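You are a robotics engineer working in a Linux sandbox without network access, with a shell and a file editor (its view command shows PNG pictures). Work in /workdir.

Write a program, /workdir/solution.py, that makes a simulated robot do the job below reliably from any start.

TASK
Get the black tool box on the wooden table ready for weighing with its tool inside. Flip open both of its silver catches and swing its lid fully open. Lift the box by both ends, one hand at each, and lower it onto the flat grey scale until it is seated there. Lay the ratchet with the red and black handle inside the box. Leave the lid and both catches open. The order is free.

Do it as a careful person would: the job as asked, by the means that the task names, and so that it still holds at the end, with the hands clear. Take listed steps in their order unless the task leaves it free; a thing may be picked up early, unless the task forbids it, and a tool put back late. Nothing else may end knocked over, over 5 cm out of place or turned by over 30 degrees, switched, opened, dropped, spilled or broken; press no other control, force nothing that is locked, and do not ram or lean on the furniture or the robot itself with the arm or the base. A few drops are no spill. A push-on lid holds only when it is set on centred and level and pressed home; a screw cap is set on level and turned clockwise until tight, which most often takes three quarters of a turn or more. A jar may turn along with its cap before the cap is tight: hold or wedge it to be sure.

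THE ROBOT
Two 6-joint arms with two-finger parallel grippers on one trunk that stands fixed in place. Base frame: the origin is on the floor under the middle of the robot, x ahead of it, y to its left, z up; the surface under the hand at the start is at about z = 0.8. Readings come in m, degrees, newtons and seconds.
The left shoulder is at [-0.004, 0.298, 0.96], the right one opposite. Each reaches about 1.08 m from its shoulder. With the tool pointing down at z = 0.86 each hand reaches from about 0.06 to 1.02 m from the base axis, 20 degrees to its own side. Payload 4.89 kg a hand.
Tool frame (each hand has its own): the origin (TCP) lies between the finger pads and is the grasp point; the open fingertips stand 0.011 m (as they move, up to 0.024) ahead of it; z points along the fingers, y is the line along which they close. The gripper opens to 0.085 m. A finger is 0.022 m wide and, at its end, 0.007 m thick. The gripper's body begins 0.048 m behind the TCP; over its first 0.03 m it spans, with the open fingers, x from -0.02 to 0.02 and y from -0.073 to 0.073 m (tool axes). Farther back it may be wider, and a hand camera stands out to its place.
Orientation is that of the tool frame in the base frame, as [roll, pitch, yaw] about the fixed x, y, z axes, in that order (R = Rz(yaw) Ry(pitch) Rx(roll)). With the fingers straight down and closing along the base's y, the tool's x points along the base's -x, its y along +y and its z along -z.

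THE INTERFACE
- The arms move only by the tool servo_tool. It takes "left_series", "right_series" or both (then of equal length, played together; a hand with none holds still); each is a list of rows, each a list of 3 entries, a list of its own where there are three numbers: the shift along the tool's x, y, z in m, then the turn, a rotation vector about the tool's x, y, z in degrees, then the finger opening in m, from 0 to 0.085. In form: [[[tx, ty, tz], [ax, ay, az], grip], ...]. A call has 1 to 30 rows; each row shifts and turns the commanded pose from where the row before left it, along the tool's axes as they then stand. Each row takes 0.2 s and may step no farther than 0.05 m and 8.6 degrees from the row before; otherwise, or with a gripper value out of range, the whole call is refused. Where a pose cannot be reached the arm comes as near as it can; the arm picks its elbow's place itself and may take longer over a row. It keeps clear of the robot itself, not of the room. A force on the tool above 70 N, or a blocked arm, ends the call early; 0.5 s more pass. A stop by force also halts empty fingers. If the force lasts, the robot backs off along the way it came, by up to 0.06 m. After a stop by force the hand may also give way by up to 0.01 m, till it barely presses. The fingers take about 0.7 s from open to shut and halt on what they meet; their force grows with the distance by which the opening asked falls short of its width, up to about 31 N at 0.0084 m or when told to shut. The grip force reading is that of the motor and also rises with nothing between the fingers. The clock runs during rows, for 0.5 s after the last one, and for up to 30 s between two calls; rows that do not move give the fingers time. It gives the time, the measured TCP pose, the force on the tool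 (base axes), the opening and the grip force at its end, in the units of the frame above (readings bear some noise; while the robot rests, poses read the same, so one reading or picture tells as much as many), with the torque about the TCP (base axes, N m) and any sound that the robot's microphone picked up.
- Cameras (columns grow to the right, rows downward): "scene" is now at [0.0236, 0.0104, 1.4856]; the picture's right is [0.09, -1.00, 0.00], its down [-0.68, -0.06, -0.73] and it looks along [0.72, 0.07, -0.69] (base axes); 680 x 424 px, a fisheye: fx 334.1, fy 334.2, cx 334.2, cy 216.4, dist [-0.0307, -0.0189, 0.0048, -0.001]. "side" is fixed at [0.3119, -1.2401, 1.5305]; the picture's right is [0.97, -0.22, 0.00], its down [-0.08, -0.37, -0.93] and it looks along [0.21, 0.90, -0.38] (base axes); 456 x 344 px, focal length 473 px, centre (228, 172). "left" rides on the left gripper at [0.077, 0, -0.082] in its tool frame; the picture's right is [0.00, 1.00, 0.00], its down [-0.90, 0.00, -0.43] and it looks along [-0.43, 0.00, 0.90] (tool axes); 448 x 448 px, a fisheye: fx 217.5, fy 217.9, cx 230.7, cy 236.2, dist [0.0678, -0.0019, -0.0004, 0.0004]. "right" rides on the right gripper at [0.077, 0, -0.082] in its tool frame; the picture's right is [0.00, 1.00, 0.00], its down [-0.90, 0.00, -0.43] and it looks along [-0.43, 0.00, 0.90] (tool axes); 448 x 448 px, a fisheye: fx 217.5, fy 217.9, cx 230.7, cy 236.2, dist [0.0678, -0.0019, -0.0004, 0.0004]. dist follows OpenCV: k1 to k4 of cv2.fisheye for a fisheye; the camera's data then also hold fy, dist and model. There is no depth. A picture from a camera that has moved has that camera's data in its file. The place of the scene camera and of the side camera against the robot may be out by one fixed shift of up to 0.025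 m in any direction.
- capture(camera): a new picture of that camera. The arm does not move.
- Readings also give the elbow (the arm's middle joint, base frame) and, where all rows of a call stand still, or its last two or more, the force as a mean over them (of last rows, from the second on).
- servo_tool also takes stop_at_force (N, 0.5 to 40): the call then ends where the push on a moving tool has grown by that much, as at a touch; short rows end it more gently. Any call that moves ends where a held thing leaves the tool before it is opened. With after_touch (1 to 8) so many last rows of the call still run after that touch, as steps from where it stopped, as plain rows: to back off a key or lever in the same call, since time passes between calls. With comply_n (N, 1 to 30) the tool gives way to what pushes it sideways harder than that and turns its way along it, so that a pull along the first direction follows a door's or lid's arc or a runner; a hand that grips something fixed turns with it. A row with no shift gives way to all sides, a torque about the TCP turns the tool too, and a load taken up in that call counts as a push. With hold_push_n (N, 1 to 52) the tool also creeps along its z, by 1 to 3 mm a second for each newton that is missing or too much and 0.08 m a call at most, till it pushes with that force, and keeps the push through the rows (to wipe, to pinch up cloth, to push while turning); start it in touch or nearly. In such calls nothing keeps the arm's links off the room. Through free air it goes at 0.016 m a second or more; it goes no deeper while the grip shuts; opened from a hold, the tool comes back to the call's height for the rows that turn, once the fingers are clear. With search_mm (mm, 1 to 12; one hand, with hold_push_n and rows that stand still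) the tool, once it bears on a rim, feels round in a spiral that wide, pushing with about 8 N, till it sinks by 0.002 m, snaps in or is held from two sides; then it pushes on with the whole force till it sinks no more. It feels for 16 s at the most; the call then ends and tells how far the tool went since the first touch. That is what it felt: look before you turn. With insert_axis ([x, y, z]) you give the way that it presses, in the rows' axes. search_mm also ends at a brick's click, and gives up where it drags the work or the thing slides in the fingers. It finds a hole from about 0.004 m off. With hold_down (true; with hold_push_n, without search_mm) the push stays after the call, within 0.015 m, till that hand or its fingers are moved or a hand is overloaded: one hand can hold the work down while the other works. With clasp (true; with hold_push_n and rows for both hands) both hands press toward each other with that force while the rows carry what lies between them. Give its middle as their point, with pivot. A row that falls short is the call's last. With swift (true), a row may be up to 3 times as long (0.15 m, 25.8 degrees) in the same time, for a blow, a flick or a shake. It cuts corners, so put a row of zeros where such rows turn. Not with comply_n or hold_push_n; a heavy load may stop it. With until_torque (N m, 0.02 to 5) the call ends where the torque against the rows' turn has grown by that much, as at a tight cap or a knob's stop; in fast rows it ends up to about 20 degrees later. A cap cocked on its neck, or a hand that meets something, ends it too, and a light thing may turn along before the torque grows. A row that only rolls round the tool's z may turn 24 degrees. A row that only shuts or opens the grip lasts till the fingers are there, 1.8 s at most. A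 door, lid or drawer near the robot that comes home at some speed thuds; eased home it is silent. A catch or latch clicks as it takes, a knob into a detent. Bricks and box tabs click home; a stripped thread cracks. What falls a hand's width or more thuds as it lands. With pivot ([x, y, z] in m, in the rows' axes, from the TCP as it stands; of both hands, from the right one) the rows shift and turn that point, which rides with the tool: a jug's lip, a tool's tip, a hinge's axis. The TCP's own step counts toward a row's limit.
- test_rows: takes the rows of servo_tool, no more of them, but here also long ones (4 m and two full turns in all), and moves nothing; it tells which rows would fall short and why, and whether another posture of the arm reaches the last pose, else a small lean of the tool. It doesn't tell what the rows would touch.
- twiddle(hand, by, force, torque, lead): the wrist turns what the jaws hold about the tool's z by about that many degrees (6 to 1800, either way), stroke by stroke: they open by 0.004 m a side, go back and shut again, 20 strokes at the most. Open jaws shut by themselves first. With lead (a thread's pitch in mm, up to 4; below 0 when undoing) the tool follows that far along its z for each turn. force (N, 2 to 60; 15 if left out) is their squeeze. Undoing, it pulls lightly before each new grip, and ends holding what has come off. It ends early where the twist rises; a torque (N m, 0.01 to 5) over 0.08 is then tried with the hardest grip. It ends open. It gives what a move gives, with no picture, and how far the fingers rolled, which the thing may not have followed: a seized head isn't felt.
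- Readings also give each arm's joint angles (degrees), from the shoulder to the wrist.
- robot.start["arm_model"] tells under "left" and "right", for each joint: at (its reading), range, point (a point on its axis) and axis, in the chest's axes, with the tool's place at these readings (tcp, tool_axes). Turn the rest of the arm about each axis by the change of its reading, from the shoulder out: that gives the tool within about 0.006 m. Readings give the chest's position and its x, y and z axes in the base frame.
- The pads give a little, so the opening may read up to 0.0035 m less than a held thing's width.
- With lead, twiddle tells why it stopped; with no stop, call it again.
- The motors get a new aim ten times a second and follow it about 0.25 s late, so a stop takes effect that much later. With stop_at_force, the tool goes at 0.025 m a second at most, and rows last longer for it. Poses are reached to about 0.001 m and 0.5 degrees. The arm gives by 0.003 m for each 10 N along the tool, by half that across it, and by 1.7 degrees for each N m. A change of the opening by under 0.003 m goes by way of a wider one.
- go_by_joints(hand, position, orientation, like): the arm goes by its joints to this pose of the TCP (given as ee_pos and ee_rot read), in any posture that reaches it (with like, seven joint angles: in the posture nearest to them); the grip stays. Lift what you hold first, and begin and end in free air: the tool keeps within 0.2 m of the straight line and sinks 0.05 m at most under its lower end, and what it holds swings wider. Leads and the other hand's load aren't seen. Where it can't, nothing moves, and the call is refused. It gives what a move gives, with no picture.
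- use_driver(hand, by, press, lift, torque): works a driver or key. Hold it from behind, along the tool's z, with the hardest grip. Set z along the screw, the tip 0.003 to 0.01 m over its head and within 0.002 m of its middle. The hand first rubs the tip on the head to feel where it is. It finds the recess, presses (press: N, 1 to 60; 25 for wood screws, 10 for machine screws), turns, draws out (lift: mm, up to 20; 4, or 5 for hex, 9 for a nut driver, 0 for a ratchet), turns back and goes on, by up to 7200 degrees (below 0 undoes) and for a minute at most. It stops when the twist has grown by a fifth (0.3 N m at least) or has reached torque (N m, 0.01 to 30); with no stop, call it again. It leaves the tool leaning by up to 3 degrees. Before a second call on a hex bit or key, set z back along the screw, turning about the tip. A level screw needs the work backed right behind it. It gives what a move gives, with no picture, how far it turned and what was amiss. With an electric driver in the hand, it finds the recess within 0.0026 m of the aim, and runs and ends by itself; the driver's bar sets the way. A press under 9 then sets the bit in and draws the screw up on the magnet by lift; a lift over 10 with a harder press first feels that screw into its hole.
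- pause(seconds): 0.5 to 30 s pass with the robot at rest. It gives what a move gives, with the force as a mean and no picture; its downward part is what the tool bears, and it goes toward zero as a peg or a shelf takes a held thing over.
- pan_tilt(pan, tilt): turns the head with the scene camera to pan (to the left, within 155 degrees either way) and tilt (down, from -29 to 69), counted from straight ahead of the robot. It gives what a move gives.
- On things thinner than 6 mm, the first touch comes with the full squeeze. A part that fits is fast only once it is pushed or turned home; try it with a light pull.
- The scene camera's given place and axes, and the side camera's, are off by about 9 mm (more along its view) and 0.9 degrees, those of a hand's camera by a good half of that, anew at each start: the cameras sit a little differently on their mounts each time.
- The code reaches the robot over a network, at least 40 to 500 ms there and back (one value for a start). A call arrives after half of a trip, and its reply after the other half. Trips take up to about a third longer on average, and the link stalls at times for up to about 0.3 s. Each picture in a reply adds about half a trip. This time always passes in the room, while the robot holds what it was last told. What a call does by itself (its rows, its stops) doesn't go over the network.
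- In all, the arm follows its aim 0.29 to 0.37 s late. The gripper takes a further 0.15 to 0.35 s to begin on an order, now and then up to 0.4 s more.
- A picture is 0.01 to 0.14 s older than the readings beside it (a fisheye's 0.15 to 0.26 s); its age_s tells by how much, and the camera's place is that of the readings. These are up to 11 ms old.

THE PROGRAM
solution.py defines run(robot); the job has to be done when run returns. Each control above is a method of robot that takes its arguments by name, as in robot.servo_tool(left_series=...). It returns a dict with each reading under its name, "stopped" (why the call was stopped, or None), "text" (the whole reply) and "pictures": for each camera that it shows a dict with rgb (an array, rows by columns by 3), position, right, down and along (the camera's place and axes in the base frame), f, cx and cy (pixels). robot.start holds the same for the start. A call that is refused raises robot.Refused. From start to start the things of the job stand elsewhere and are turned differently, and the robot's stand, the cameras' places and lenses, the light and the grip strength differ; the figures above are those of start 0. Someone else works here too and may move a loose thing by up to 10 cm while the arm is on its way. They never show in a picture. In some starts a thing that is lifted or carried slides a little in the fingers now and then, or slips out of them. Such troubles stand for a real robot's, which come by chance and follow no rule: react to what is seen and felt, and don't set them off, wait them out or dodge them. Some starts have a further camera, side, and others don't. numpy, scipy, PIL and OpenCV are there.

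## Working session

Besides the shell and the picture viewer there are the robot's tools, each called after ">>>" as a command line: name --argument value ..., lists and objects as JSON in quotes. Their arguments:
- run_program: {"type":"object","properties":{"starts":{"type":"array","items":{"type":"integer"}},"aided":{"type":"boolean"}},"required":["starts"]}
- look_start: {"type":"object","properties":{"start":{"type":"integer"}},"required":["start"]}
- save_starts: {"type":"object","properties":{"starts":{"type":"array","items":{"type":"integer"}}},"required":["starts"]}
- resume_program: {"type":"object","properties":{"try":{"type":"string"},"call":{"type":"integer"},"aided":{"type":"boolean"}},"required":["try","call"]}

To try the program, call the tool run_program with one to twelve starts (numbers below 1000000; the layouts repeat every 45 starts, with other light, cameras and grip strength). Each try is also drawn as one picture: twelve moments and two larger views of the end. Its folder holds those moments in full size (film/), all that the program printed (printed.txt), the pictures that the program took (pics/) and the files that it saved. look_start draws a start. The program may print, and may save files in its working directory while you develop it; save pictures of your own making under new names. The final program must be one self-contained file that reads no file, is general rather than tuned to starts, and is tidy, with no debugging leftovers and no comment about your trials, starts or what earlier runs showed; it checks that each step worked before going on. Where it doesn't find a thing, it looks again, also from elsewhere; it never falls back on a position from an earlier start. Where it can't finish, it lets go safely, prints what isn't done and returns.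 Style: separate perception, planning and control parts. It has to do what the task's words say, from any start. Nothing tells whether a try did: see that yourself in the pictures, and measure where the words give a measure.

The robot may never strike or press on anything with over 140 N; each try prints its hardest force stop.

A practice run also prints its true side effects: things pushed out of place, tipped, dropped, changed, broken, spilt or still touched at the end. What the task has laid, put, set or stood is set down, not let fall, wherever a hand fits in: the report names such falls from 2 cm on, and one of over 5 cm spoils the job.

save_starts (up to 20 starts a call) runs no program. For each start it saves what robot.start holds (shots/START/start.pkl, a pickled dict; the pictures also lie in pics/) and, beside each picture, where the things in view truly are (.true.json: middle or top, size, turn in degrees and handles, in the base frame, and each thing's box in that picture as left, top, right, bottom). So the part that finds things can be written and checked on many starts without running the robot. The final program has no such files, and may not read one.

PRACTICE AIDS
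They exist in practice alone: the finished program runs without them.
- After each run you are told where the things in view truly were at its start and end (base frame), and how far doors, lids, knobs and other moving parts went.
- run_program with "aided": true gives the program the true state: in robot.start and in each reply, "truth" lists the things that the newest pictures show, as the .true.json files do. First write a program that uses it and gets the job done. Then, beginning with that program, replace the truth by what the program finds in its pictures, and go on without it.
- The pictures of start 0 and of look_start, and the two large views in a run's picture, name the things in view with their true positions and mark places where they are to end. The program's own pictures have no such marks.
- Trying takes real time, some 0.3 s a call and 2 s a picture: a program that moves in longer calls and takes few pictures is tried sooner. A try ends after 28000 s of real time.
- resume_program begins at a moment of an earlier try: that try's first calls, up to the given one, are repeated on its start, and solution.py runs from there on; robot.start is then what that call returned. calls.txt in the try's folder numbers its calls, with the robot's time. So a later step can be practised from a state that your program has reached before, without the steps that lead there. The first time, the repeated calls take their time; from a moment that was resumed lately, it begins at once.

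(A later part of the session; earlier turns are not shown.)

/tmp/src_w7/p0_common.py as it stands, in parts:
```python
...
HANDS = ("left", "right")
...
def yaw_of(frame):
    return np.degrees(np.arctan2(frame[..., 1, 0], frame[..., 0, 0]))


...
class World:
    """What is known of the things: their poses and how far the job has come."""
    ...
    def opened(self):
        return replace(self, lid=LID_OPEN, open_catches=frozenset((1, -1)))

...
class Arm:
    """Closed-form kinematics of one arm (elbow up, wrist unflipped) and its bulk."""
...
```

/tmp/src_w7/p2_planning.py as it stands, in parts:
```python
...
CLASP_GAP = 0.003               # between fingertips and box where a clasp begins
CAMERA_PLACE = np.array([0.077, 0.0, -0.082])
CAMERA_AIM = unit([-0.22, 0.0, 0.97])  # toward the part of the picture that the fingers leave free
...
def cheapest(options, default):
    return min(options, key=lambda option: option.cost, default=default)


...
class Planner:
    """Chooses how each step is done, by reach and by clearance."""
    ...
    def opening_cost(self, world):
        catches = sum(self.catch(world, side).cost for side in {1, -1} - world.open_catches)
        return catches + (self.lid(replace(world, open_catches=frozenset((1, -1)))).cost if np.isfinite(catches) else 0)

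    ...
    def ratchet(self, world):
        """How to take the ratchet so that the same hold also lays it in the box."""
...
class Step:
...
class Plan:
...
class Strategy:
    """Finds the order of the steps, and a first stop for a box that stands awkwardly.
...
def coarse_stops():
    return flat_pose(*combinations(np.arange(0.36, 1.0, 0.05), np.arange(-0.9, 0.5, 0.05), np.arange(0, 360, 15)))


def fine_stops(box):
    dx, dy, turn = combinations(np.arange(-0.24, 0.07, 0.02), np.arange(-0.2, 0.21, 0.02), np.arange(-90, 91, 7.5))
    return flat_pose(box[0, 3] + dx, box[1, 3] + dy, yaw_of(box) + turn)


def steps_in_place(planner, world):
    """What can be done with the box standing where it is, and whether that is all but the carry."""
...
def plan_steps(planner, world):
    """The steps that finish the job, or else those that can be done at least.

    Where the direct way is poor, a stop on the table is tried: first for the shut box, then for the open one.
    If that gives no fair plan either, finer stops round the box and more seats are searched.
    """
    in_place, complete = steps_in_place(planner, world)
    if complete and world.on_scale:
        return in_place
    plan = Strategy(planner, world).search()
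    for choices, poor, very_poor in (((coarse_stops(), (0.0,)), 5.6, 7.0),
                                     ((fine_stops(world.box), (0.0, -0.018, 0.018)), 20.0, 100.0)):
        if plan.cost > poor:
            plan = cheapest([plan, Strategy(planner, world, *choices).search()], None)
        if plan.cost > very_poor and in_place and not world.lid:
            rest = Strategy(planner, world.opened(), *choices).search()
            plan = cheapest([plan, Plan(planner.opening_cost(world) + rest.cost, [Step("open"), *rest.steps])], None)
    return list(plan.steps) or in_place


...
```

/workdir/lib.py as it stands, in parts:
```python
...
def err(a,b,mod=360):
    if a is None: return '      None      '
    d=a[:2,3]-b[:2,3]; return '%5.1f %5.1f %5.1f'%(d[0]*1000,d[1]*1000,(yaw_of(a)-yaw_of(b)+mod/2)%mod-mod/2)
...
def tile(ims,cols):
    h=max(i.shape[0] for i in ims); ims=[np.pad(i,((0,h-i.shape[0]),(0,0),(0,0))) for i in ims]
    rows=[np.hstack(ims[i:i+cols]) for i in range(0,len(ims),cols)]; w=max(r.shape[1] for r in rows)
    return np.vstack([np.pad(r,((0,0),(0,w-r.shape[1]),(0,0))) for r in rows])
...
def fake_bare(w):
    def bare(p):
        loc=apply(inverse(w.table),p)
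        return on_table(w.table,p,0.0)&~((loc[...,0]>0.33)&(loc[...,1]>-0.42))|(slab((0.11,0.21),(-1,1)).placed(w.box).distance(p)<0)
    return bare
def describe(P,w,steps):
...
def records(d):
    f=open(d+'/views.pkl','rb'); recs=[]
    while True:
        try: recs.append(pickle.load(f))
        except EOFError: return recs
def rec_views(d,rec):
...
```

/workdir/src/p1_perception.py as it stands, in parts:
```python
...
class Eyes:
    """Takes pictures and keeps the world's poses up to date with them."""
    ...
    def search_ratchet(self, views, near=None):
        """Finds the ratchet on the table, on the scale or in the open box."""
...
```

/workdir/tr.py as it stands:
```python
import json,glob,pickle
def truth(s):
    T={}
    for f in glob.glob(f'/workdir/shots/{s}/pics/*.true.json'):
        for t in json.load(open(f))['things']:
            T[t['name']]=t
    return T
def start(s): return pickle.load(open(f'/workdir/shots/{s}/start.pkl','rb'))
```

```bash
cd /workdir; cat > t21.py <<'E'
from lib import *
for d in sorted(glob.glob('runs/02[5-8]_start*')):
    try: recs=records(d)
    except Exception: continue
    for rec in recs:
        w=rec['world']
        if len(rec['cams'])!=1 or rec['cams'][0][0]=='scene' or w['ratchet'] is None or w['ratchet_inside'] or not w['lid']: continue
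        eye=rec['cams'][0][1]
        if np.linalg.norm(eye[:2,3]-w['ratchet'][:2,3])>0.25: continue
        vs,tr=rec_views(d,rec)
        W=World(**w); e=Eyes(None,W); e.tracker=tr; near=W.ratchet
        ok=e.search_ratchet(vs,near)
        print(d[5:],rec['n'],ok,'%.4f %.4f %.1f'%(*W.ratchet[:2,3],yaw_of(W.ratchet)),'moved',err(W.ratchet,near))
E
python3 t21.py; grep -n -A3 "#149" runs/016_start75/trace.txt | cut -c1-200; cat t2.py | head -30
```

```text
025_start101 99 True 0.7045 -0.2706 104.6 moved   0.8  -4.6   0.0
025_start101 101 True 0.7044 -0.2698 105.4 moved  -0.1   0.8   0.8
025_start107 67 True 0.6647 0.2713 -65.3 moved  -3.3   6.4  -1.9
025_start107 69 True 0.6655 0.2722 -63.8 moved   0.8   0.9   1.5
027_start98 101 True 0.6434 0.2776 104.2 moved   3.9  -8.0   0.7
027_start98 103 True 0.6426 0.2805 102.8 moved  -0.9   2.9  -1.4
027_start98 117 True 0.6776 0.2791 118.1 moved   6.8  -8.2   1.9
027_start98 119 True 0.6745 0.2834 117.8 moved  -3.2   4.3  -0.4
027_start98 133 True 0.6815 0.2719 115.5 moved   7.2  -6.5   1.5
027_start98 135 True 0.6805 0.2742 116.6 moved  -1.0   2.2   1.1
027_start99 75 True 0.3782 -0.3268 179.6 moved   1.9  -0.7   0.8
027_start99 77 True 0.3775 -0.3247 -179.2 moved  -0.7   2.1   1.2
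028_start109 76 True 0.7606 -0.2036 -98.6 moved   1.9  -2.7   0.4
028_start109 78 True 0.7611 -0.2042 -97.5 moved   0.5  -0.6   1.1
028_start109 93 True 0.7632 -0.1988 -99.4 moved   3.6   4.7  -1.2
028_start109 95 True 0.7617 -0.1975 -100.1 moved  -1.5   1.3  -0.7
028_start109 109 True 0.7628 -0.1971 -99.8 moved   2.0   4.7  -2.3
028_start109 111 True 0.7635 -0.1974 -100.5 moved   0.7  -0.3  -0.7
028_start109 124 True 0.6418 -0.2383 -63.8 moved   0.5   0.7  -0.8
028_start109 126 True 0.6441 -0.2369 -63.0 moved   2.3   1.5   0.8
028_start110 43 True 0.5926 -0.1541 124.5 moved   2.8  -1.4  -1.1
028_start110 45 True 0.5940 -0.1530 123.8 moved   1.4   1.1  -0.7
028_start110 92 True 0.5937 -0.1532 125.2 moved  -0.0   1.4   1.8
028_start110 94 True 0.5943 -0.1556 125.6 moved   0.6  -2.3   0.4
028_start111 80 True 0.3958 -0.3021 -157.9 moved   2.0   1.7   0.0
028_start111 82 True 0.3990 -0.3007 -157.5 moved   3.2   1.4   0.4
028_start111 85 True 0.3953 -0.3017 -157.5 moved -81.6 -30.5  -8.1
028_start111 87 True 0.3954 -0.3018 -158.1 moved   0.1  -0.1  -0.6
028_start111 89 True 0.3990 -0.3007 -157.5 moved   3.7   1.2   0.6
028_start111 98 True 0.3972 -0.3017 -157.5 moved   1.9   2.1   0.0
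028_start111 100 True 0.3969 -0.3024 -157.9 moved  -0.3  -0.6  -0.4
028_start112 76 True 0.6604 -0.3142 -56.2 moved   1.9  -0.4   1.1
028_start112 78 True 0.6600 -0.3146 -57.4 moved  -0.4  -0.4  -1.2
028_start113 44 True 0.3035 -0.1764 180.0 moved  -3.1   1.4  -1.1
028_start113 46 True 0.3032 -0.1772 -179.2 moved  -0.2  -0.9   0.8
028_start114 43 True 0.4818 -0.2264 64.9 moved  -0.3  -7.3  -1.5
028_start114 45 True 0.4819 -0.2274 64.1 moved   0.1  -1.0  -0.8
028_start115 72 True 0.4181 -0.2443 141.4 moved   0.4  -0.5   0.4
028_start115 74 True 0.4183 -0.2433 140.6 moved   0.2   0.9  -0.7
028_start115 88 True 0.4262 -0.2441 135.8 moved   0.0   2.0   0.4
028_start115 90 True 0.4271 -0.2448 135.0 moved   0.9  -0.8  -0.8
028_start116 80 True 0.4985 -0.1688 17.6 moved  -7.3  -1.0   0.8
028_start116 82 True 0.4985 -0.1687 18.4 moved   0.1   0.1   0.8
028_start117 114 True 0.4968 -0.2314 111.8 moved   0.6  -2.2   0.8
028_start117 116 True 0.4970 -0.2306 109.9 moved   0.3   0.8  -1.9
028_start118 44 True 0.4928 -0.0016 178.1 moved  -1.1  -0.5   0.4
028_start118 46 True 0.4944 -0.0014 176.6 moved   1.6   0.2  -1.5
028_start119 91 True 0.5471 -0.3780 0.4 moved   4.8  -0.5  -1.1
028_start119 93 True 0.5462 -0.3785 0.7 moved  -0.9  -0.4   0.4
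254:  #149 pic right
255-Eyes.search_scale -> True (0.4941 0.0632 32.5)
256-Eyes.search_ratchet -> True in=False (0.7802 -0.1623 -115.5)
257-plan: ratchet 0s
from lib import *
_fr=find_ratchet
def find_ratchet(*a):
    global RR
    r=_fr(*a); RR=r[0]; return r
exec('',globals())
import lib; lib.find_ratchet=find_ratchet
for s in (list(map(int,sys.argv[1:])) or range(60)):
    t0=time.time()
    r=start(s); T=truth(s); arms={h:Arm(h,r) for h in HANDS}; b=bulk_of(r,arms)
    w=World(); E=Eyes(None,w); views=E.views(CAMERAS,b,r['pictures'])
    ok=E.search_table(views) and E.search_box(views)
    if not ok: print(s,'fail'); continue
    E.search_scale(views); E.search_ratchet(views)
    print('%2d'%s,'T %.3f %.3f %5.1f'%(*w.table[:2,3],yaw_of(w.table)),'| B',err(w.box,tframe(T,'tool box'),180),'| S',err(w.scale,tframe(T,'parts scale')),'| R %.2f'%RR,err(w.ratchet,tframe(T,'ratchet')),'%.1fs'%(time.time()-t0),flush=True)
```

```bash
cd /workdir; cat t3.py t19.py; grep -v Tracker.update runs/028_start109/trace.txt | grep -v '^  #' | cut -c1-200 | grep -i "plan\|setback\|search_box\|search_scale"
```

```text
from lib import *
r=start(0); P=Planner({h:Arm(h,r) for h in HANDS})
_s=Strategy.search; log=[]
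def search(self):
    p=_s(self); log.append('%.1f(n%d c%d)'%(p.cost,len(self.frames),len(self.checked))); return p
Strategy.search=search
for s in (list(map(int,sys.argv[1:])) or range(45)):
    t0=time.time(); w=true_world(s); w.bare=fake_bare(w); log.clear()
    steps=plan_steps(P,w)
    print('%2d %.2f %5.2f %4.0f'%(s,*w.box[:2,3],yaw_of(w.box)),describe(P,w,steps),*log,'%.0fs'%(time.time()-t0),flush=True)
from lib import *
# plans under perception noise
r=start(0); P=Planner({h:Arm(h,r) for h in HANDS}); rng=np.random.default_rng(int(sys.argv[1])); N=int(sys.argv[2])
_s=Strategy.search; log=[]
def search(self):
    p=_s(self); log.append('%.1f(n%d c%d)'%(p.cost,len(self.frames),len(self.checked))); return p
Strategy.search=search
def jit(f,d,a): return flat_pose(f[0,3]+rng.normal()*d,f[1,3]+rng.normal()*d,yaw_of(f)+rng.normal()*a)
def noisy_bare(w):
    fb=fake_bare(w)
    def bare(p):
        p=np.round(p/0.01)*0.01
        behind=Block.spanning((-0.1,0.1),(-0.2,0.2),(0,0.163)).placed(w.box).hides(np.array([0.02,0.01,1.486]),np.concatenate([p[...,:2],0*p[...,:1]+0.801],-1))&(slab((0.135,0.235),(-1,1)).placed(w.box).distance(p)>0)
        return fb(p)&~behind&(slab((0.095,0.12),(-1,1)).placed(w.scale).distance(p)>0)
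    return bare
for s in map(int,sys.argv[3:]):
  for k in range(N):
    t0=time.time(); w=true_world(s); w=replace(w,table=jit(w.table,0.003,0.2),box=jit(w.box,0.002,0.4),scale=jit(w.scale,0.004,2.5),ratchet=jit(w.ratchet,0.005,1)); w.bare=noisy_bare(w); log.clear()
    steps=plan_steps(P,w); ok=any(st.onto_scale for st in steps)
    print('%2d'%s,'ok  ' if ok else 'NONE',describe(P,w,steps),*log,'%.0fs'%(time.time()-t0),flush=True)
Eyes.search_box -> True lid 0 (0.9058 0.2513 -1.6) sp4.8
Eyes.search_scale -> True (0.5610 0.3924 -128.7)
plan: open carry(0.41,0.10,0) ratchet carryS(-0.00,0.02,105) 5s
Eyes.search_scale -> True (0.5610 0.3924 -128.7)
SETBACK a move was stopped: stopped in row 2 (right hand): the held thing left the tool; the commanded pose is now the measured one
Eyes.search_box -> True lid 105 (0.4104 0.0988 -0.1) sp0.8
Eyes.search_scale -> True (0.5610 0.3924 -128.1)
plan: ratchet carryS(-0.00,-0.01,68) 2s
SETBACK a move was stopped: stopped in row 1 (right hand): the held thing left the tool; the commanded pose is now the measured one
Eyes.search_box -> True lid 105 (0.4108 0.0987 -0.1) sp0.8
Eyes.search_scale -> True (0.5610 0.3924 -128.1)
plan: ratchet carryS(-0.00,-0.01,68) 2s
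SETBACK a move was stopped: stopped in row 19 (right hand): the held thing left the tool; the commanded pose is now the measured one
Eyes.search_box -> True lid 105 (0.4107 0.0988 -0.1) sp0.8
Eyes.search_scale -> True (0.5610 0.3924 -128.1)
plan: ratchet carryS(-0.00,-0.01,68) 2s
Eyes.search_scale -> True (0.5610 0.3924 -128.1)
Eyes.search_scale -> True (0.5610 0.3924 -128.1)
Eyes.search_scale -> True (0.5610 0.3924 -128.1)
Eyes.search_scale -> True (0.5610 0.3924 -128.1)
Eyes.search_scale -> True (0.5610 0.3924 -128.1)
Eyes.search_scale -> True (0.5610 0.3924 -128.1)
Eyes.search_box -> True lid 105 (0.5594 0.3989 -61.1) sp1.0
Eyes.search_scale -> True (0.5610 0.3924 -128.1)
```

```bash
cd /workdir; sed -i 's/(0.0, -0.018, 0.018)), 20.0, 100.0))/(0.0, -0.018, 0.018)), 12.0, 100.0))/' src/p2_planning.py; grep -n "12.0" src/p2*; cat > t22.py <<'E'
from lib import *
d='runs/028_start109'; recs=records(d)
r=start(0); P=Planner({h:Arm(h,r) for h in HANDS})
_s=Strategy.search; log=[]
def search(self):
    p=_s(self); log.append('%.1f(n%d c%d)'%(p.cost,len(self.frames),len(self.checked))); return p
Strategy.search=search
for n in (90,106):
    rec=[q for q in recs if q['n']>=n][0]
    w=World(**rec['world']); w.bare=fake_bare(w); log.clear(); t0=time.time()
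    steps=plan_steps(P,w); print(n,describe(P,w,steps),*log,'%.0fs'%(time.time()-t0),flush=True)
E
python3 t22.py & python3 t19.py 1 3 8 19 27; wait
```

```text
203:    costs = np.concatenate([(extra / 0.012) ** 2, np.full(len(yaws), 12.0)])
687:                                     ((fine_stops(world.box), (0.0, -0.018, 0.018)), 12.0, 100.0)):
90 rat[0.0] pinch[4.1 L-10,20R0,0→S 0.58,0.39,-24] 4.6(n63 c2) 0s
106 rat[0.0] pinch[2.8 L-10,20R0,0→S 0.57,0.37,-23] 14.2(n63 c2) 14.2(n585 c2) 5.6(n511 c2) 6s
 8 ok   SLIDE[6.3 L-32,-26R18,-0→0.86,-0.05,45] clasp[4.8 L15,-28R45,10→S 0.96,0.18,6] open[0.0 0.2 3.6@86] rat[1.5] inf(n63 c0) 30.8(n80 c44) inf(n63 c0) 32.4(n382 c148) 7s
 8 ok   SLIDE[6.1 L-19,-14R18,-0→0.83,-0.03,40] clasp[2.9 L15,-28R45,28→S 0.96,0.17,6] open[0.0 0.2 3.5@86] rat[1.5] inf(n63 c0) inf(n80 c27) inf(n63 c0) 28.6(n399 c95) 5s
 8 ok   SLIDE[6.3 L-21,-28R18,-0→0.81,-0.03,33] open[0.0 0.0 1.4@103] rat[0.2] pinch[6.9 L30,-20R30,20→S 0.97,0.15,-3] inf(n63 c0) inf(n79 c27) inf(n63 c0) 30.3(n389 c111) 7s
19 ok   open[0.0 0.0 1.7@95] pinch[2.3 L20,10R50,0→0.41,0.05,0] rat[0.0] pinch[2.2 L-10,10R-10,10→S 0.56,0.39,-62] inf(n63 c8) inf(n63 c8) 16.7(n485 c56) inf(n187 c27) 10s
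19 ok   open[0.0 0.0 1.7@95] pinch[2.3 L20,10R50,0→0.46,0.05,0] rat[0.0] pinch[3.8 L-10,20R0,0→S 0.58,0.38,-22] inf(n63 c8) inf(n63 c8) 6.8(n467 c26) 6s
19 ok   open[0.0 0.0 1.7@95] pinch[2.3 L10,10R50,0→0.41,0.05,-15] rat[0.0] pinch[3.2 L-10,20R0,0→S 0.57,0.39,-28] inf(n63 c6) inf(n63 c6) 6.3(n480 c32) 6s
27 ok   clasp[1.9 L0,18R-30,-18→0.64,0.01,-132] open[0.1 0.0 0.3@103] pinch[6.4 L10,-20R10,-20→S 0.53,0.32,-145] rat[0.4] inf(n63 c25) 18.8(n274 c176) 11.8(n1735 c84) 42s
27 ok   clasp[1.9 L0,18R-30,-18→0.61,-0.05,-124] open[0.1 0.0 0.4@103] pinch[6.2 L10,-20R10,-20→S 0.54,0.33,-140] rat[0.4] inf(n63 c20) 18.7(n262 c253) 12.1(n1670 c43) 39s
27 ok   clasp[1.9 L0,18R-30,-18→0.56,0.00,-150] open[0.0 0.0 0.5@103] pinch[2.8 L30,0R40,0→S 0.51,0.33,104] rat[0.5] inf(n63 c21) 18.1(n274 c128) 18.4(n1718 c135) 45s
```

```bash
cd /workdir; python3 - <<'E'
p='src/p2_planning.py'
s=open(p).read()
old=s[s.index("    Where the direct way is poor, a stop on the table is tried"):s.index("    return list(plan.steps) or in_place")]
new='''    Where the direct way is poor, a stop on the table is tried: first for the shut box, then for the open one.
    If the button can still not be spared, more seats and then finer stops round the box are searched.
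    """
    in_place, complete = steps_in_place(planner, world)
    if complete and world.on_scale:
        return in_place
    plan = Strategy(planner, world).search()
    more_seats = (0.0, -0.018, 0.018)
    for grid, offsets, poor in ((coarse_stops(), (0.0,), 5.6), (coarse_stops(), more_seats, COVERING_COST),
                                (fine_stops(world.box), more_seats, COVERING_COST)):
        if plan.cost > poor:
            plan = cheapest([plan, Strategy(planner, world, grid, offsets).search()], None)
        if plan.cost > poor + 1.4 and in_place and not world.lid:
            rest = Strategy(planner, world.opened(), grid, offsets).search()
            plan = cheapest([plan, Plan(planner.opening_cost(world) + rest.cost, [Step("open"), *rest.steps])], None)
'''
s=s.replace(old,new)
s=s.replace("np.full(len(yaws), 12.0)])","np.full(len(yaws), COVERING_COST)])")
s=s.replace("CAMERA_PLACE = ","COVERING_COST = 12.0            # of a seat on which the box lies over the scale's button\nCAMERA_PLACE = ",1)
open(p,'w').write(s)
E
(python3 t19.py 1 3 8 19 27 > /tmp/a.txt &  python3 t3.py > /tmp/b.txt; wait); cat /tmp/a.txt; cut -c1-230 /tmp/b.txt
```

```text
Still running in the background as job /tmp/bash_jobs.1000/0b44a14c2ff4 (pid 9440).
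```

```bash
cat /tmp/bash_jobs.1000/0b44a14c2ff4/stdout
```

```text
 8 ok   SLIDE[6.3 L-32,-26R18,-0→0.86,-0.05,45] clasp[4.8 L15,-28R45,10→S 0.96,0.18,6] open[0.0 0.2 3.6@86] rat[1.5] inf(n63 c0) 30.8(n80 c44) inf(n63 c0) 31.8(n204 c75) inf(n187 c0) 32.4(n382 c148) inf(n187 c0) 14s
 8 ok   SLIDE[6.1 L-19,-14R18,-0→0.83,-0.03,40] clasp[2.9 L15,-28R45,28→S 0.96,0.17,6] open[0.0 0.2 3.5@86] rat[1.5] inf(n63 c0) inf(n80 c27) inf(n63 c0) inf(n204 c97) inf(n187 c0) 28.6(n399 c95) inf(n187 c0) 12s
 8 ok   SLIDE[6.3 L-21,-28R18,-0→0.81,-0.03,33] open[0.0 0.0 1.4@103] rat[0.2] pinch[6.9 L30,-20R30,20→S 0.97,0.15,-3] inf(n63 c0) inf(n79 c27) inf(n63 c0) inf(n203 c93) inf(n187 c0) 30.3(n389 c111) inf(n187 c0) 14s
19 ok   open[0.0 0.0 1.7@95] pinch[2.3 L20,10R50,0→0.46,0.05,-15] rat[0.0] pinch[2.8 L-10,20R0,0→S 0.57,0.37,-24] inf(n63 c8) inf(n63 c8) 16.7(n485 c56) inf(n187 c27) 8.0(n609 c23) 15s
19 ok   open[0.0 0.0 1.7@95] pinch[2.3 L20,10R50,0→0.46,0.05,0] rat[0.0] pinch[3.8 L-10,20R0,0→S 0.58,0.38,-22] inf(n63 c8) inf(n63 c8) 6.8(n467 c26) 6s
19 ok   open[0.0 0.0 1.7@95] pinch[2.3 L10,10R50,0→0.41,0.05,-15] rat[0.0] pinch[3.2 L-10,20R0,0→S 0.57,0.39,-28] inf(n63 c6) inf(n63 c6) 6.3(n480 c32) 9s
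27 ok   clasp[2.1 L15,18R-30,-18→0.51,0.00,-120] open[0.0 0.0 0.3@103] pinch[6.4 L10,-20R10,-20→S 0.53,0.32,-145] rat[0.4] inf(n63 c25) 18.8(n274 c176) 11.9(n398 c88) 38s
27 ok   clasp[1.9 L0,18R-30,-18→0.61,0.00,-120] open[0.1 0.0 0.3@103] pinch[6.2 L10,-20R10,-20→S 0.54,0.33,-140] rat[0.4] inf(n63 c20) 18.7(n262 c253) 11.9(n386 c36) 28s
27 ok   clasp[1.9 L0,18R-30,-18→0.56,0.00,-150] open[0.0 0.0 0.5@103] pinch[2.8 L30,0R40,0→S 0.51,0.33,104] rat[0.5] inf(n63 c21) 18.1(n274 c128) 18.1(n398 c144) 18.4(n1718 c135) 64s
 0 0.88  0.01  151 clasp[3.0 L-30,18R-0,-28→0.36,-0.05,180] open[0.0 0.0 0.3@103] pinch[1.6 L30,0R30,0→S 0.58,0.17,149] rat[0.0] 11.6(n63 c9) 5.9(n528 c68) 17s
 1 0.75  0.27   59 SLIDE[7.3 L0,0R18,-0→0.71,0.10,30] open[0.0 0.0 0.4@103] rat[0.0] pinch[1.8 L40,0R20,0→S 0.39,0.22,97] inf(n63 c123) 9.7(n851 c180) inf(n434 c726) 74s
 2 0.68  0.31  144 clasp[2.6 L0,0R-0,-28→S 0.33,0.09,-138] open[0.0 0.0 0.3@103] rat[0.1] 6.4(n63 c27) 6.4(n814 c147) 30s
 3 0.83  0.15   32 open[0.0 0.0 1.1@103] rat[0.0] pinch[2.6 L30,10R40,0→S 0.47,0.10,106] 3.8(n63 c6) 2s
 4 0.90  0.06   33 open[0.0 0.1 2.2@95] pinch[1.8 L0,0R50,0→S 0.52,0.19,50] rat[0.0] 4.6(n63 c5) 2s
 5 0.74 -0.01 -102 open[0.4 0.0 1.1@103] pinch[4.8 L50,20R30,-10→0.66,0.25,-15] rat[0.4] pinch[2.4 L0,10R30,-10→S 0.38,0.20,-66] 20.7(n63 c63) 9.5(n1078 c202) 7.6(n844 c300) 57s
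 6 0.63  0.21   -4 open[0.0 0.0 0.3@103] rat[0.0] pinch[1.0 L0,0R0,0→S 0.34,0.17,-36] 1.6(n63 c3) 1s
 7 0.79  0.12    6 open[0.0 0.0 0.9@103] pinch[1.0 L0,0R10,0→0.76,0.05,0] rat[0.0] pinch[4.7 L0,10R-20,20→S 0.48,0.43,-71] inf(n63 c5) 7.5(n501 c63) 5.9(n488 c45) 18s
 8 0.93 -0.17   85 SLIDE[6.3 L-21,-28R18,-0→0.81,-0.05,30] open[0.0 0.0 1.2@103] rat[0.2] pinch[6.9 L30,-20R30,20→S 0.96,0.18,-9] inf(n63 c0) 27.3(n111 c62) inf(n63 c0) 27.8(n235 c67) inf(n187 c0) 30.3(n748 c251) inf(n187 c0) 18s
 9 0.89  0.16 -162 clasp[1.9 L0,18R-30,-18→0.36,0.15,180] open[0.0 0.0 0.3@103] rat[0.4] pinch[1.5 L20,0R20,0→S 0.61,0.13,-142] 8.4(n63 c14) 5.0(n205 c20) 8s
10 0.66  0.14 -177 clasp[2.5 L0,0R-0,-28→0.61,-0.05,120] open[0.0 0.0 0.3@103] rat[0.0] pinch[2.2 L10,10R0,0→S 0.32,0.07,168] 17.8(n63 c6) 5.5(n1486 c161) 43s
11 0.81  0.24  -90 SLIDE[6.7 L0,0R-21,28→0.81,0.05,-30] open[0.0 0.0 1.2@103] rat[0.2] pinch[1.4 L30,0R0,0→S 0.42,0.19,-1] inf(n63 c5) 10.4(n263 c38) 11s
12 0.67 -0.18   -6 open[0.0 0.0 0.3@103] rat[0.2] pinch[1.0 L0,0R0,0→S 0.35,-0.18,-10] 1.9(n63 c3) 1s
13 0.82  0.10 -153 clasp[2.6 L0,0R-30,-28→0.61,0.35,150] open[0.0 0.0 1.4@103] rat[0.4] pinch[1.5 L30,0R0,0→S 0.41,0.03,154] 18.6(n63 c32) 6.8(n982 c189) 39s
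14 0.94  0.16   19 clasp[2.6 L-0,-28R60,28→0.66,0.10,15] open[0.0 0.0 0.4@103] rat[0.0] pinch[1.4 L0,0R0,10→S 0.67,0.46,-47] 17.8(n63 c15) 5.0(n254 c60) 11s
15 0.95  0.30  177 clasp[4.2 L-30,28R-30,-28→0.41,0.10,150] open[0.0 0.0 0.8@103] rat[0.1] pinch[1.2 L20,0R0,0→S 0.63,0.37,178] 19.1(n63 c27) 7.6(n161 c47) 16s
16 0.86 -0.00   -2 open[0.0 0.0 2.4@86] rat[0.4] pinch[1.1 L10,0R10,0→S 0.59,-0.10,12] 4.2(n63 c3) 2s
17 0.92 -0.11   76 SLIDE[6.3 L-21,-28R18,-0→0.81,-0.05,30] open[0.0 0.0 1.2@103] rat[0.2] pinch[2.2 L20,10R20,10→S 0.91,0.20,-14] inf(n63 c0) 11.8(n111 c23) inf(n63 c0) 3s
18 0.76 -0.17  164  inf(n63 c0) inf(n249 c0) inf(n373 c0) inf(n1546 c0) 9s
19 0.91  0.25   -2 open[0.0 0.0 1.7@95] pinch[2.3 L20,10R50,0→0.41,0.10,0] rat[0.0] pinch[4.0 L-10,20R0,0→S 0.57,0.39,-24] inf(n63 c8) inf(n63 c8) 7.0(n496 c25) 4s
20 0.86  0.12   -5 open[0.0 0.0 1.7@95] rat[0.2] pinch[1.3 L10,0R20,0→S 0.51,0.23,32] 3.4(n63 c3) 1s
21 0.84  0.09 -170 clasp[1.8 L-15,18R-15,-28→S 0.57,0.02,115] open[0.0 0.0 0.3@103] rat[0.0] 5.4(n63 c3) 1s
22 0.89 -0.05   12 open[0.0 0.0 2.4@86] pinch[1.3 L10,0R20,0→S 0.60,0.08,49] rat[0.0] 4.2(n63 c5) 1s
23 0.69  0.04   85 open[0.0 0.1 0.8@103] rat[0.0] pinch[2.5 L30,10R30,-10→S 0.33,0.10,81] 3.4(n63 c4) 1s
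24 0.86  0.19   -5 open[0.0 0.0 1.5@95] rat[0.0] pinch[1.6 L10,10R20,0→S 0.48,0.27,7] 3.1(n63 c4) 1s
25 0.90  0.30   95 SLIDE[6.4 L0,0R29,-13→0.66,-0.05,60] open[0.0 0.0 0.4@103] rat[0.0] pinch[1.3 L0,0R30,0→S 0.48,0.27,88] inf(n63 c0) 8.9(n589 c28) 6s
26 0.89  0.16   18 clasp[2.8 L0,0R30,18→S 0.54,0.24,37] open[0.0 0.0 0.3@103] rat[0.0] 5.5(n63 c17) 1s
27 0.85  0.07 -154 clasp[1.9 L0,18R-30,-18→0.56,0.00,-120] open[0.0 0.0 0.3@103] pinch[6.3 L10,-20R10,-20→S 0.53,0.33,-140] rat[0.4] inf(n63 c20) 18.6(n854 c195) 12.1(n978 c42) 12.4(n4686 c55) 72s
28 0.90  0.29  -29 open[0.1 0.0 1.5@95] rat[0.0] pinch[2.3 L30,10R20,10→S 0.50,0.24,-51] 4.0(n63 c3) 2s
29 0.72 -0.12  -68 open[0.0 0.0 0.3@103] pinch[1.9 L50,0R0,0→S 0.30,0.03,-39] rat[1.6] 4.2(n63 c10) 2s
30 0.84  0.25   29 clasp[4.4 L30,-10R45,28→0.71,0.20,15] open[0.0 0.0 0.4@103] pinch[1.0 L0,0R10,0→S 0.48,0.07,-12] rat[0.4] 6.8(n63 c12) 6.6(n239 c61) 9s
31 0.68  0.17    0 open[0.0 0.0 0.4@103] rat[0.0] pinch[1.0 L0,0R0,0→S 0.42,0.07,-52] 2.0(n63 c3) 1s
32 0.87  0.04  -18 open[0.0 0.0 1.7@95] pinch[1.2 L20,0R0,0→S 0.51,0.11,48] rat[0.0] 3.8(n63 c5) 3s
33 0.81  0.05  161 clasp[3.8 L-15,18R-0,-18→S 0.38,0.08,113] open[0.0 0.0 0.3@103] rat[0.0] 5.5(n63 c12) 3s
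34 0.74  0.18   21 open[0.0 0.0 0.4@103] pinch[1.3 L10,0R20,0→S 0.41,0.25,12] rat[0.4] 2.3(n63 c9) 2s
35 0.84 -0.08    2 open[0.0 0.0 1.7@95] rat[0.1] pinch[1.0 L10,0R0,0→S 0.55,0.02,44] 3.2(n63 c3) 3s
36 0.76 -0.97  -97 open[0.4 0.0 1.6@103] rat[0.2] inf(n63 c0) inf(n63 c0) inf(n63 c0) inf(n187 c0) inf(n187 c0) inf(n187 c0) inf(n187 c0) 4s
37 0.81  0.09   86 SLIDE[6.0 L-28,0R18,-0→0.71,-0.10,60] open[0.0 0.0 0.4@103] rat[0.0] pinch[1.9 L40,0R30,0→S 0.46,0.17,96] inf(n63 c0) 8.8(n523 c41) inf(n63 c0) 13s
38 0.70  0.15  158 open[0.1 0.6 2.4@103] rat[0.1] pinch[1.4 L20,0R20,0→S 0.34,-0.02,-162] 5.2(n63 c4) 3s
39 0.76  0.13   13 open[0.0 0.0 0.8@103] pinch[1.0 L0,0R10,0→S 0.45,-0.04,32] rat[0.0] 2.5(n63 c5) 1s
40 0.73 -0.07   27 open[0.0 0.0 0.8@103] rat[0.0] pinch[1.0 L0,0R0,0→S 0.38,0.09,60] 2.3(n63 c3) 1s
41 0.71  0.07  114 SLIDE[6.0 L-28,0R18,-0→0.66,0.15,30] open[0.0 0.0 0.3@103] rat[0.0] pinch[1.0 L0,0R10,0→S 0.29,0.13,-6] 18.9(n63 c68) 7.8(n1164 c262) inf(n555 c682) 77s
42 0.91  0.28  -18 open[0.0 0.0 1.7@95] pinch[3.3 L20,10R20,20→S 0.55,0.18,52] rat[0.0] 5.4(n63 c19) 3s
43 0.91  0.30   21 clasp[5.2 L30,-10R60,28→0.71,0.10,-30] open[0.0 0.0 0.4@103] rat[0.0] pinch[1.8 L0,10R0,10→S 0.57,0.43,-52] inf(n63 c15) 7.6(n425 c118) inf(n63 c0) 19s
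44 0.90  0.23  144 SLIDE[7.3 L-28,0R33,-55→0.90,0.11,152] clasp[3.8 L-45,10R-0,-28→S 0.56,-0.01,118] open[0.0 0.0 0.3@103] rat[0.0] inf(n63 c0) 12.8(n291 c61) 12.8(n415 c61) 12.8(n1393 c46) 31s
```

```bash
cd /workdir; cat runs/028_start117/printed.txt; ls runs/028_start117; grep -v Tracker.update runs/028_start117/trace.txt | cut -c1-330 | sed -n '/plan:/p;/Porter.take/,/Porter.leave/p' | tail -40; sed -n 319,428p src/p2*
```

```text
plan: carry(0.56,0.00,-150) open carryS(0.01,0.00,-173) ratchet 30s
!! #95 the left forearm leant on something, up to 6 N
The open box stands on the scale with the ratchet in it.
It lies over the scale's button.
calls 137 clock 357.2
calls.txt
film
film.png
pics
printed.txt
solution.py
trace.txt
views.pkl
Porter.leave
Porter.take
  #78 t240 n11 l [0.426 0.151 0.905] F[ 0.   0.1 -0. ] M[ 0.02 -0.02 -0.02] w0.0453 r [ 0.624 -0.195  0.905] F[-0.2 -0.  -0.1] M[ 0.03 -0.02  0.01] w0.0455 
  #79 t241 n1 l [0.424 0.151 0.904] F[0.5 0.5 0. ] M[0.01 0.   0.  ] w0.0453 r [ 0.626 -0.192  0.905] F[-0.6 -0.8  0.8] M[ 0.05  0.01 -0.01] w0.0455 
  #80 t243 n1 l [0.424 0.15  0.904] F[ 1.1 -1.6  0. ] M[ 0.08 -0.03  0.23] w0.0044 r [ 0.626 -0.191  0.905] F[-0.6  1.2  0.2] M[-0.03  0.05 -0.06] w0.0042 
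  #81 t245 n9 l [0.421 0.15  0.921] F[  3.   -4.4 -11.2] M[-0.08 -0.06  0.17] w0.0044 r [ 0.624 -0.191  0.922] F[ -3.1   4.2 -10.8] M[ 0.06 -0.02 -0.07] w0.0042 
  #82 t248 n10 l [0.423 0.15  0.951] F[  2.4  -3.2 -11.2] M[ 0.03 -0.01  0.18] w0.0044 r [ 0.625 -0.191  0.948] F[ -2.6   2.7 -10.8] M[ 0.17  0.01 -0.02] w0.0042 
  #83 t251 n12 l [0.456 0.218 0.951] F[  2.2  -3.5 -11.6] M[-0.01  0.03  0.24] w0.0044 r [ 0.574 -0.16   0.95 ] F[ -2.3   4.  -10.6] M[0.24 0.02 0.17] w0.0042 
  #84 pic scene
Eyes.search_scale -> True (0.5122 0.3321 -87.5)
  #85 t255 n12 l [0.497 0.277 0.951] F[  0.8  -2.4 -11.2] M[ 0.   -0.08  0.09] w0.0044 r [ 0.519 -0.118  0.951] F[ -0.8   2.4 -11.1] M[ 0.07 -0.08  0.05] w0.0042 
  #86 pic scene
Eyes.search_scale -> True (0.5122 0.3321 -87.5)
  #87 t258 n12 l [0.54  0.325 0.952] F[  1.    2.9 -11.4] M[ 0.1  -0.07  0.02] w0.0044 r [ 0.467 -0.064  0.952] F[ -1.   -2.5 -11.1] M[ 0.01 -0.02  0.09] w0.0042 
  #88 pic scene
Eyes.search_scale -> True (0.5122 0.3321 -87.5)
  #89 t262 n12 l [0.582 0.361 0.951] F[  1.7   3.1 -11.1] M[ 0.02 -0.03 -0.05] w0.0044 r [0.419 0.001 0.953] F[ -1.6  -2.7 -11.2] M[-0.02 -0.05  0.12] w0.0042 
  #90 pic scene
Eyes.search_scale -> True (0.5122 0.3321 -87.5)
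  #91 t265 n12 l [0.622 0.386 0.95 ] F[  1.4   1.3 -11.3] M[ 0.07  0.02 -0.01] w0.0044 r [0.378 0.073 0.951] F[ -1.2  -1.1 -10.9] M[-0.05 -0.17  0.08] w0.0042 
  #92 pic scene
Eyes.search_scale -> True (0.5122 0.3321 -87.5)
  #93 t268 n12 l [0.656 0.398 0.951] F[  4.4   3.4 -11.3] M[ 0.1  -0.05 -0.15] w0.0044 r [0.344 0.155 0.952] F[ -4.2  -3.  -10.9] M[-0.16 -0.06  0.19] w0.0042 
  #94 pic scene
Eyes.search_scale -> True (0.5122 0.3321 -87.5)
  #95 t272 n12 l [0.683 0.403 0.951] F[  4.9   2.  -11.4] M[ 0.05 -0.03 -0.13] w0.0044 r [0.321 0.242 0.951] F[ -4.9  -1.5 -10.5] M[-0.12 -0.13  0.13] w0.0042 ['the left forearm leant on something, up to 6 N']
  #96 pic scene
Eyes.search_scale -> True (0.5122 0.3321 -87.5)
  #97 t275 n12 l [0.701 0.401 0.951] F[  6.3   1.4 -11.3] M[ 0.07 -0.03 -0.16] w0.0044 r [0.311 0.332 0.95 ] F[ -6.1  -1.2 -10.6] M[-0.17 -0.11  0.11] w0.0042 
  #98 pic scene
Eyes.search_scale -> True (0.5122 0.3321 -87.5)
  #99 t278 n8 l [0.701 0.4   0.935] F[  5.4   0.9 -11.6] M[-0.02 -0.08 -0.15] w0.0044 r [0.311 0.331 0.934] F[ -5.3  -0.8 -10.8] M[-0.05 -0.15  0.11] w0.0042 
  #100 t280 n4 l [0.701 0.401 0.931] F[  3.9   0.8 -11.3] M[ 0.02 -0.06 -0.14] w0.0044 r [0.311 0.331 0.93 ] F[ -3.9  -0.6 -10.7] M[-0.04 -0.06  0.13] w0.0042 
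  #101 t281 n4 l [0.701 0.401 0.927] F[  5.    1.6 -11.4] M[-0.01 -0.05 -0.23] w0.0044 r [0.311 0.332 0.927] F[ -4.7  -1.2 -11. ] M[-0.06 -0.05  0.06] w0.0042 
  #102 t283 n4 l [0.702 0.401 0.923] F[  5.    1.6 -10.6] M[-0.1  -0.03 -0.25] w0.0044 r [0.311 0.333 0.924] F[ -5.4  -1.3 -10. ] M[-0.17  0.08  0.01] w0.0042 ['heard: click']
  #103 t284 n4 l [0.701 0.401 0.922] F[ 3.2  1.5 -5.3] M[-0.16  0.05 -0.2 ] w0.0044 r [0.312 0.332 0.924] F[-4.   0.1 -6.3] M[-0.19  0.05  0.04] w0.0042 
  #104 t286 n4 l [0.702 0.401 0.922] F[ 2.4  3.3 -1.4] M[-0.13  0.09 -0.24] w0.0044 r [0.312 0.332 0.924] F[-4.1 -0.6 -2.7] M[-0.25  0.06  0.  ] w0.0042 
  #105 t287 n4 l [0.702 0.401 0.922] F[ 2.2  2.1 -0.6] M[-0.21  0.02 -0.21] w0.0044 r [0.312 0.332 0.924] F[-4.  -0.9 -1.4] M[-0.34  0.06  0.03] w0.0042 
Porter.lower -> [0.019 0.017]
Porter.leave
            gaps = np.minimum(gaps, block.distance(moving))
        local = apply(inverse(room.frames), moving) if room.riding else None
        for block in room.riding:
            gaps = np.minimum(gaps, block.distance(local))
        floors = np.where(np.arange(3, len(radii)) < links, TABLE_Z, room.floor)
        gaps = np.minimum(gaps - np.asarray(extra)[..., None], moving[..., 2] - floors)
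        ease = ((gaps - radii[3:] - wanted[3:]) / (2 * wanted[3:])).min(-1)
        arms = gap_between((centres[..., links - 3:, :], radii[links - 3:]), (centres[..., :7, :], radii[:7]))
        if room.other_arm is not None:
            arms = np.minimum(arms, gap_between((centres, radii), room.other_arm))
        return np.minimum(ease, (arms - 0.025) / 0.04)

    def doubts(self, hand, tools):
        """What speaks against ways that pass a pose at which this hand has failed before."""
        misses = [inverse(tool) @ tools for own, tool in self.mishaps if own == hand]
        return sum(0.5 * ((np.linalg.norm(miss[..., :3, 3], axis=-1) < 0.07)
                          & (np.trace(miss, axis1=-2, axis2=-1) > 3.98)).any(1) for miss in misses)

    def ranked(self, hand, tools, costs, opening, room, count=1):
        """The best few (cost, index) among ways given in the base frame."""
        bounds = costs + strain(self.reach_ease(hand, tools).min(1)) + self.doubts(hand, tools)
        order = np.argsort(bounds)[:np.isfinite(bounds).sum()]
        found = []
        for start in range(0, len(order), 12):
            some = order[start:start + 12]
            if len(found) >= count and found[count - 1][0] <= bounds[some[0]]:
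                break
            totals = bounds[some] + strain(self.ease(hand, tools[some], opening, room).min(1))
            found = sorted(found + [pair for pair in zip(totals, some) if np.isfinite(pair[0])])
        return found[:count]

    def choose(self, ways, frame, room, hands=HANDS):
        return cheapest([Choice(cost, hand, ways.tools[index]) for hand in hands
                         for cost, index in self.ranked(hand, frame @ ways.tools, ways.costs, ways.opening,
                                                        replace(room, other_arm=self.parked[self.other(hand)]))],
                        Choice())

    def catch(self, world, side):
        return self.choose(self.catch_ways[side], world.box, Room(self.surroundings(world, [f"catch{side:+d}"])))

    def lid(self, world):
        blocks, best = self.surroundings(world, ["lid", "handle"]), Choice()
        for ways, angles in self.lid_ways:
            if ways.costs.min() < best.cost:
                room = Room(blocks, [LID], world.box @ swung(angles))
                best = cheapest([best, self.choose(ways, world.box, room)], None)
        return best

    def opening_cost(self, world):
        catches = sum(self.catch(world, side).cost for side in {1, -1} - world.open_catches)
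        return catches + (self.lid(replace(world, open_catches=frozenset((1, -1)))).cost if np.isfinite(catches) else 0)

    def lay(self, world, hand, hold):
        """Where in the box this hand can lay the ratchet that it holds so."""
        beds, costs = self.beds
        down = beds @ hold
        tools = np.stack([shifted(down, (BOX_RIM + 0.035) * Z), down, raised(down, HOVER + 0.022)], 1)
        room = Room(self.surroundings(world, ["ratchet", "floor"]), other_arm=self.parked[self.other(hand)])
        found = self.ranked(hand, world.box @ tools, costs, RATCHET_OPENING, room)
        return cheapest([Choice(cost, hand, tools[index], beds[index]) for cost, index in found], Choice())

    def picks(self, world, hand):
        """The ways (cost, tools) in which this hand can take the ratchet up."""
        ways = self.ratchet_ways
        room = Room(self.surroundings(world, ["ratchet", "floor"]), other_arm=self.parked[self.other(hand)])
        return [(cost, ways.tools[index])
                for cost, index in self.ranked(hand, world.ratchet @ ways.tools, ways.costs, ways.opening, room, 10)]

    def ratchet(self, world):
        """How to take the ratchet so that the same hold also lays it in the box."""
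        best = Choice()
        for hand in HANDS:
            for cost, tools in self.picks(world, hand):
                if cost < best.cost:
                    laying = self.lay(world, hand, tools[1])
                    best = cheapest([best, Choice(cost + laying.cost, hand, tools, laying.goal)], None)
        return best

    def drag(self, world):
        """How to slide the ratchet into the open, if it lies where no hand can take it up."""
        def picking_cost(ratchet):
            return min((cost for hand in HANDS for cost, _ in self.picks(replace(world, ratchet=ratchet), hand)),
                       default=np.inf)

        best = Choice()
        if world.ratchet_inside or np.isfinite(picking_cost(world.ratchet)):
            return best
        room = Room(self.surroundings(world, ["ratchet"]))
        for goal in drag_goals(world):
            shift = apply(inverse(world.ratchet), goal[:3, 3])
            cost = picking_cost(goal) + 5 * np.linalg.norm(shift)
            if cost < best.cost:
                choice = self.choose(drag_ways(shift), world.ratchet, room)
                best = cheapest([best, replace(choice, cost=cost + choice.cost)], None)
        return best

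    def lookout(self, world, hand, target, earlier=()):
        """A pose from which the hand's camera looks down on the target, turned unlike earlier ones."""
        around = np.arange(0, 360, 30)
        heading, tilt, roll, distance = combinations(around, (5, 20, 35, 50), around, (0.34, 0.42))
        turn = about(Z, heading) @ leaning(tilt, 0 * tilt, roll - heading)
        tools = pose(target - (turn @ CAMERA_PLACE) - distance[:, None] * (turn @ CAMERA_AIM), turn)
        costs = (tilt / 35) ** 2 + distance + (self.arms[hand].joints(tools)[0][:, 5] / 250) ** 2
        for tool in earlier:
            costs += 1.5 * (1 + turn[:, :, 0] @ tool[:3, 0])
        costs[tools[:, 2, 3] < TABLE_Z + HOVER + 0.04] = np.inf
        blocks = [Block(block.frame, block.half + 0.015) for block in self.surroundings(world)]
        room = Room(blocks, other_arm=self.parked[self.other(hand)])
        found = self.ranked(hand, tools[:, None], costs, FULL_OPENING, room)
        return tools[found[0][1]] if found else None
```

```bash
cd /workdir; ls runs/028_start117/film runs/028_start117/pics | tr '\n' ' '; cat > t23.py <<'E'
from lib import *
d='runs/028_start117'; recs=records(d); ims=[]
for rec in recs:
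    if rec['n'] in (92,94,96,98):
        vs,_=rec_views(d,rec); ims.append(vs[0].rgb[...,::-1].astype(np.uint8))
cv2.imwrite('/tmp/a.png',tile(ims,2))
E
python3 t23.py
```

```text
runs/028_start117/film: 00_0s.png 01_31s.png 02_80s.png 03_101s.png 04_131s.png 05_168s.png 06_203s.png 07_245s.png 08_262s.png 09_276s.png 10_333s.png 11_358s.png  runs/028_start117/pics: 000_left.json 000_left.png 000_right.json 000_right.png 000_scene.json 000_scene.png 000_side.json 000_side.png 004_left.json 004_left.png 008_left.json 008_left.png 014_right.json 014_right.png 017_right.json 017_right.png 021_scene.json 021_scene.png 022_left.json 022_left.png 023_right.json 023_right.png 028_scene.json 028_scene.png 029_left.json 029_left.png 030_right.json 030_right.png 057_scene.json 057_scene.png 058_left.json 058_left.png 059_right.json 059_right.png 063_left.json 063_left.png 072_right.json 072_right.png 081_left.json 081_left.png 092_left.json 092_left.png 093_scene.json 093_scene.png 096_scene.json 096_scene.png 097_left.json 097_left.png 098_right.json 098_right.png 106_scene.json 106_scene.png 108_scene.json 108_scene.png 110_scene.json 110_scene.png 112_scene.json 112_scene.png 114_scene.json 114_scene.png 116_scene.json 116_scene.png 118_scene.json 118_scene.png 120_scene.json 120_scene.png 132_scene.json 132_scene.png 133_left.json 133_left.png 134_right.json 134_right.png 137_right.json 137_right.png 140_right.json 140_right.png 149_right.json 149_right.png 150_scene.json 150_scene.png 156_right.json 156_right.png 161_scene.json 161_scene.png 162_left.json 162_left.png 163_right.json 163_right.png 
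```

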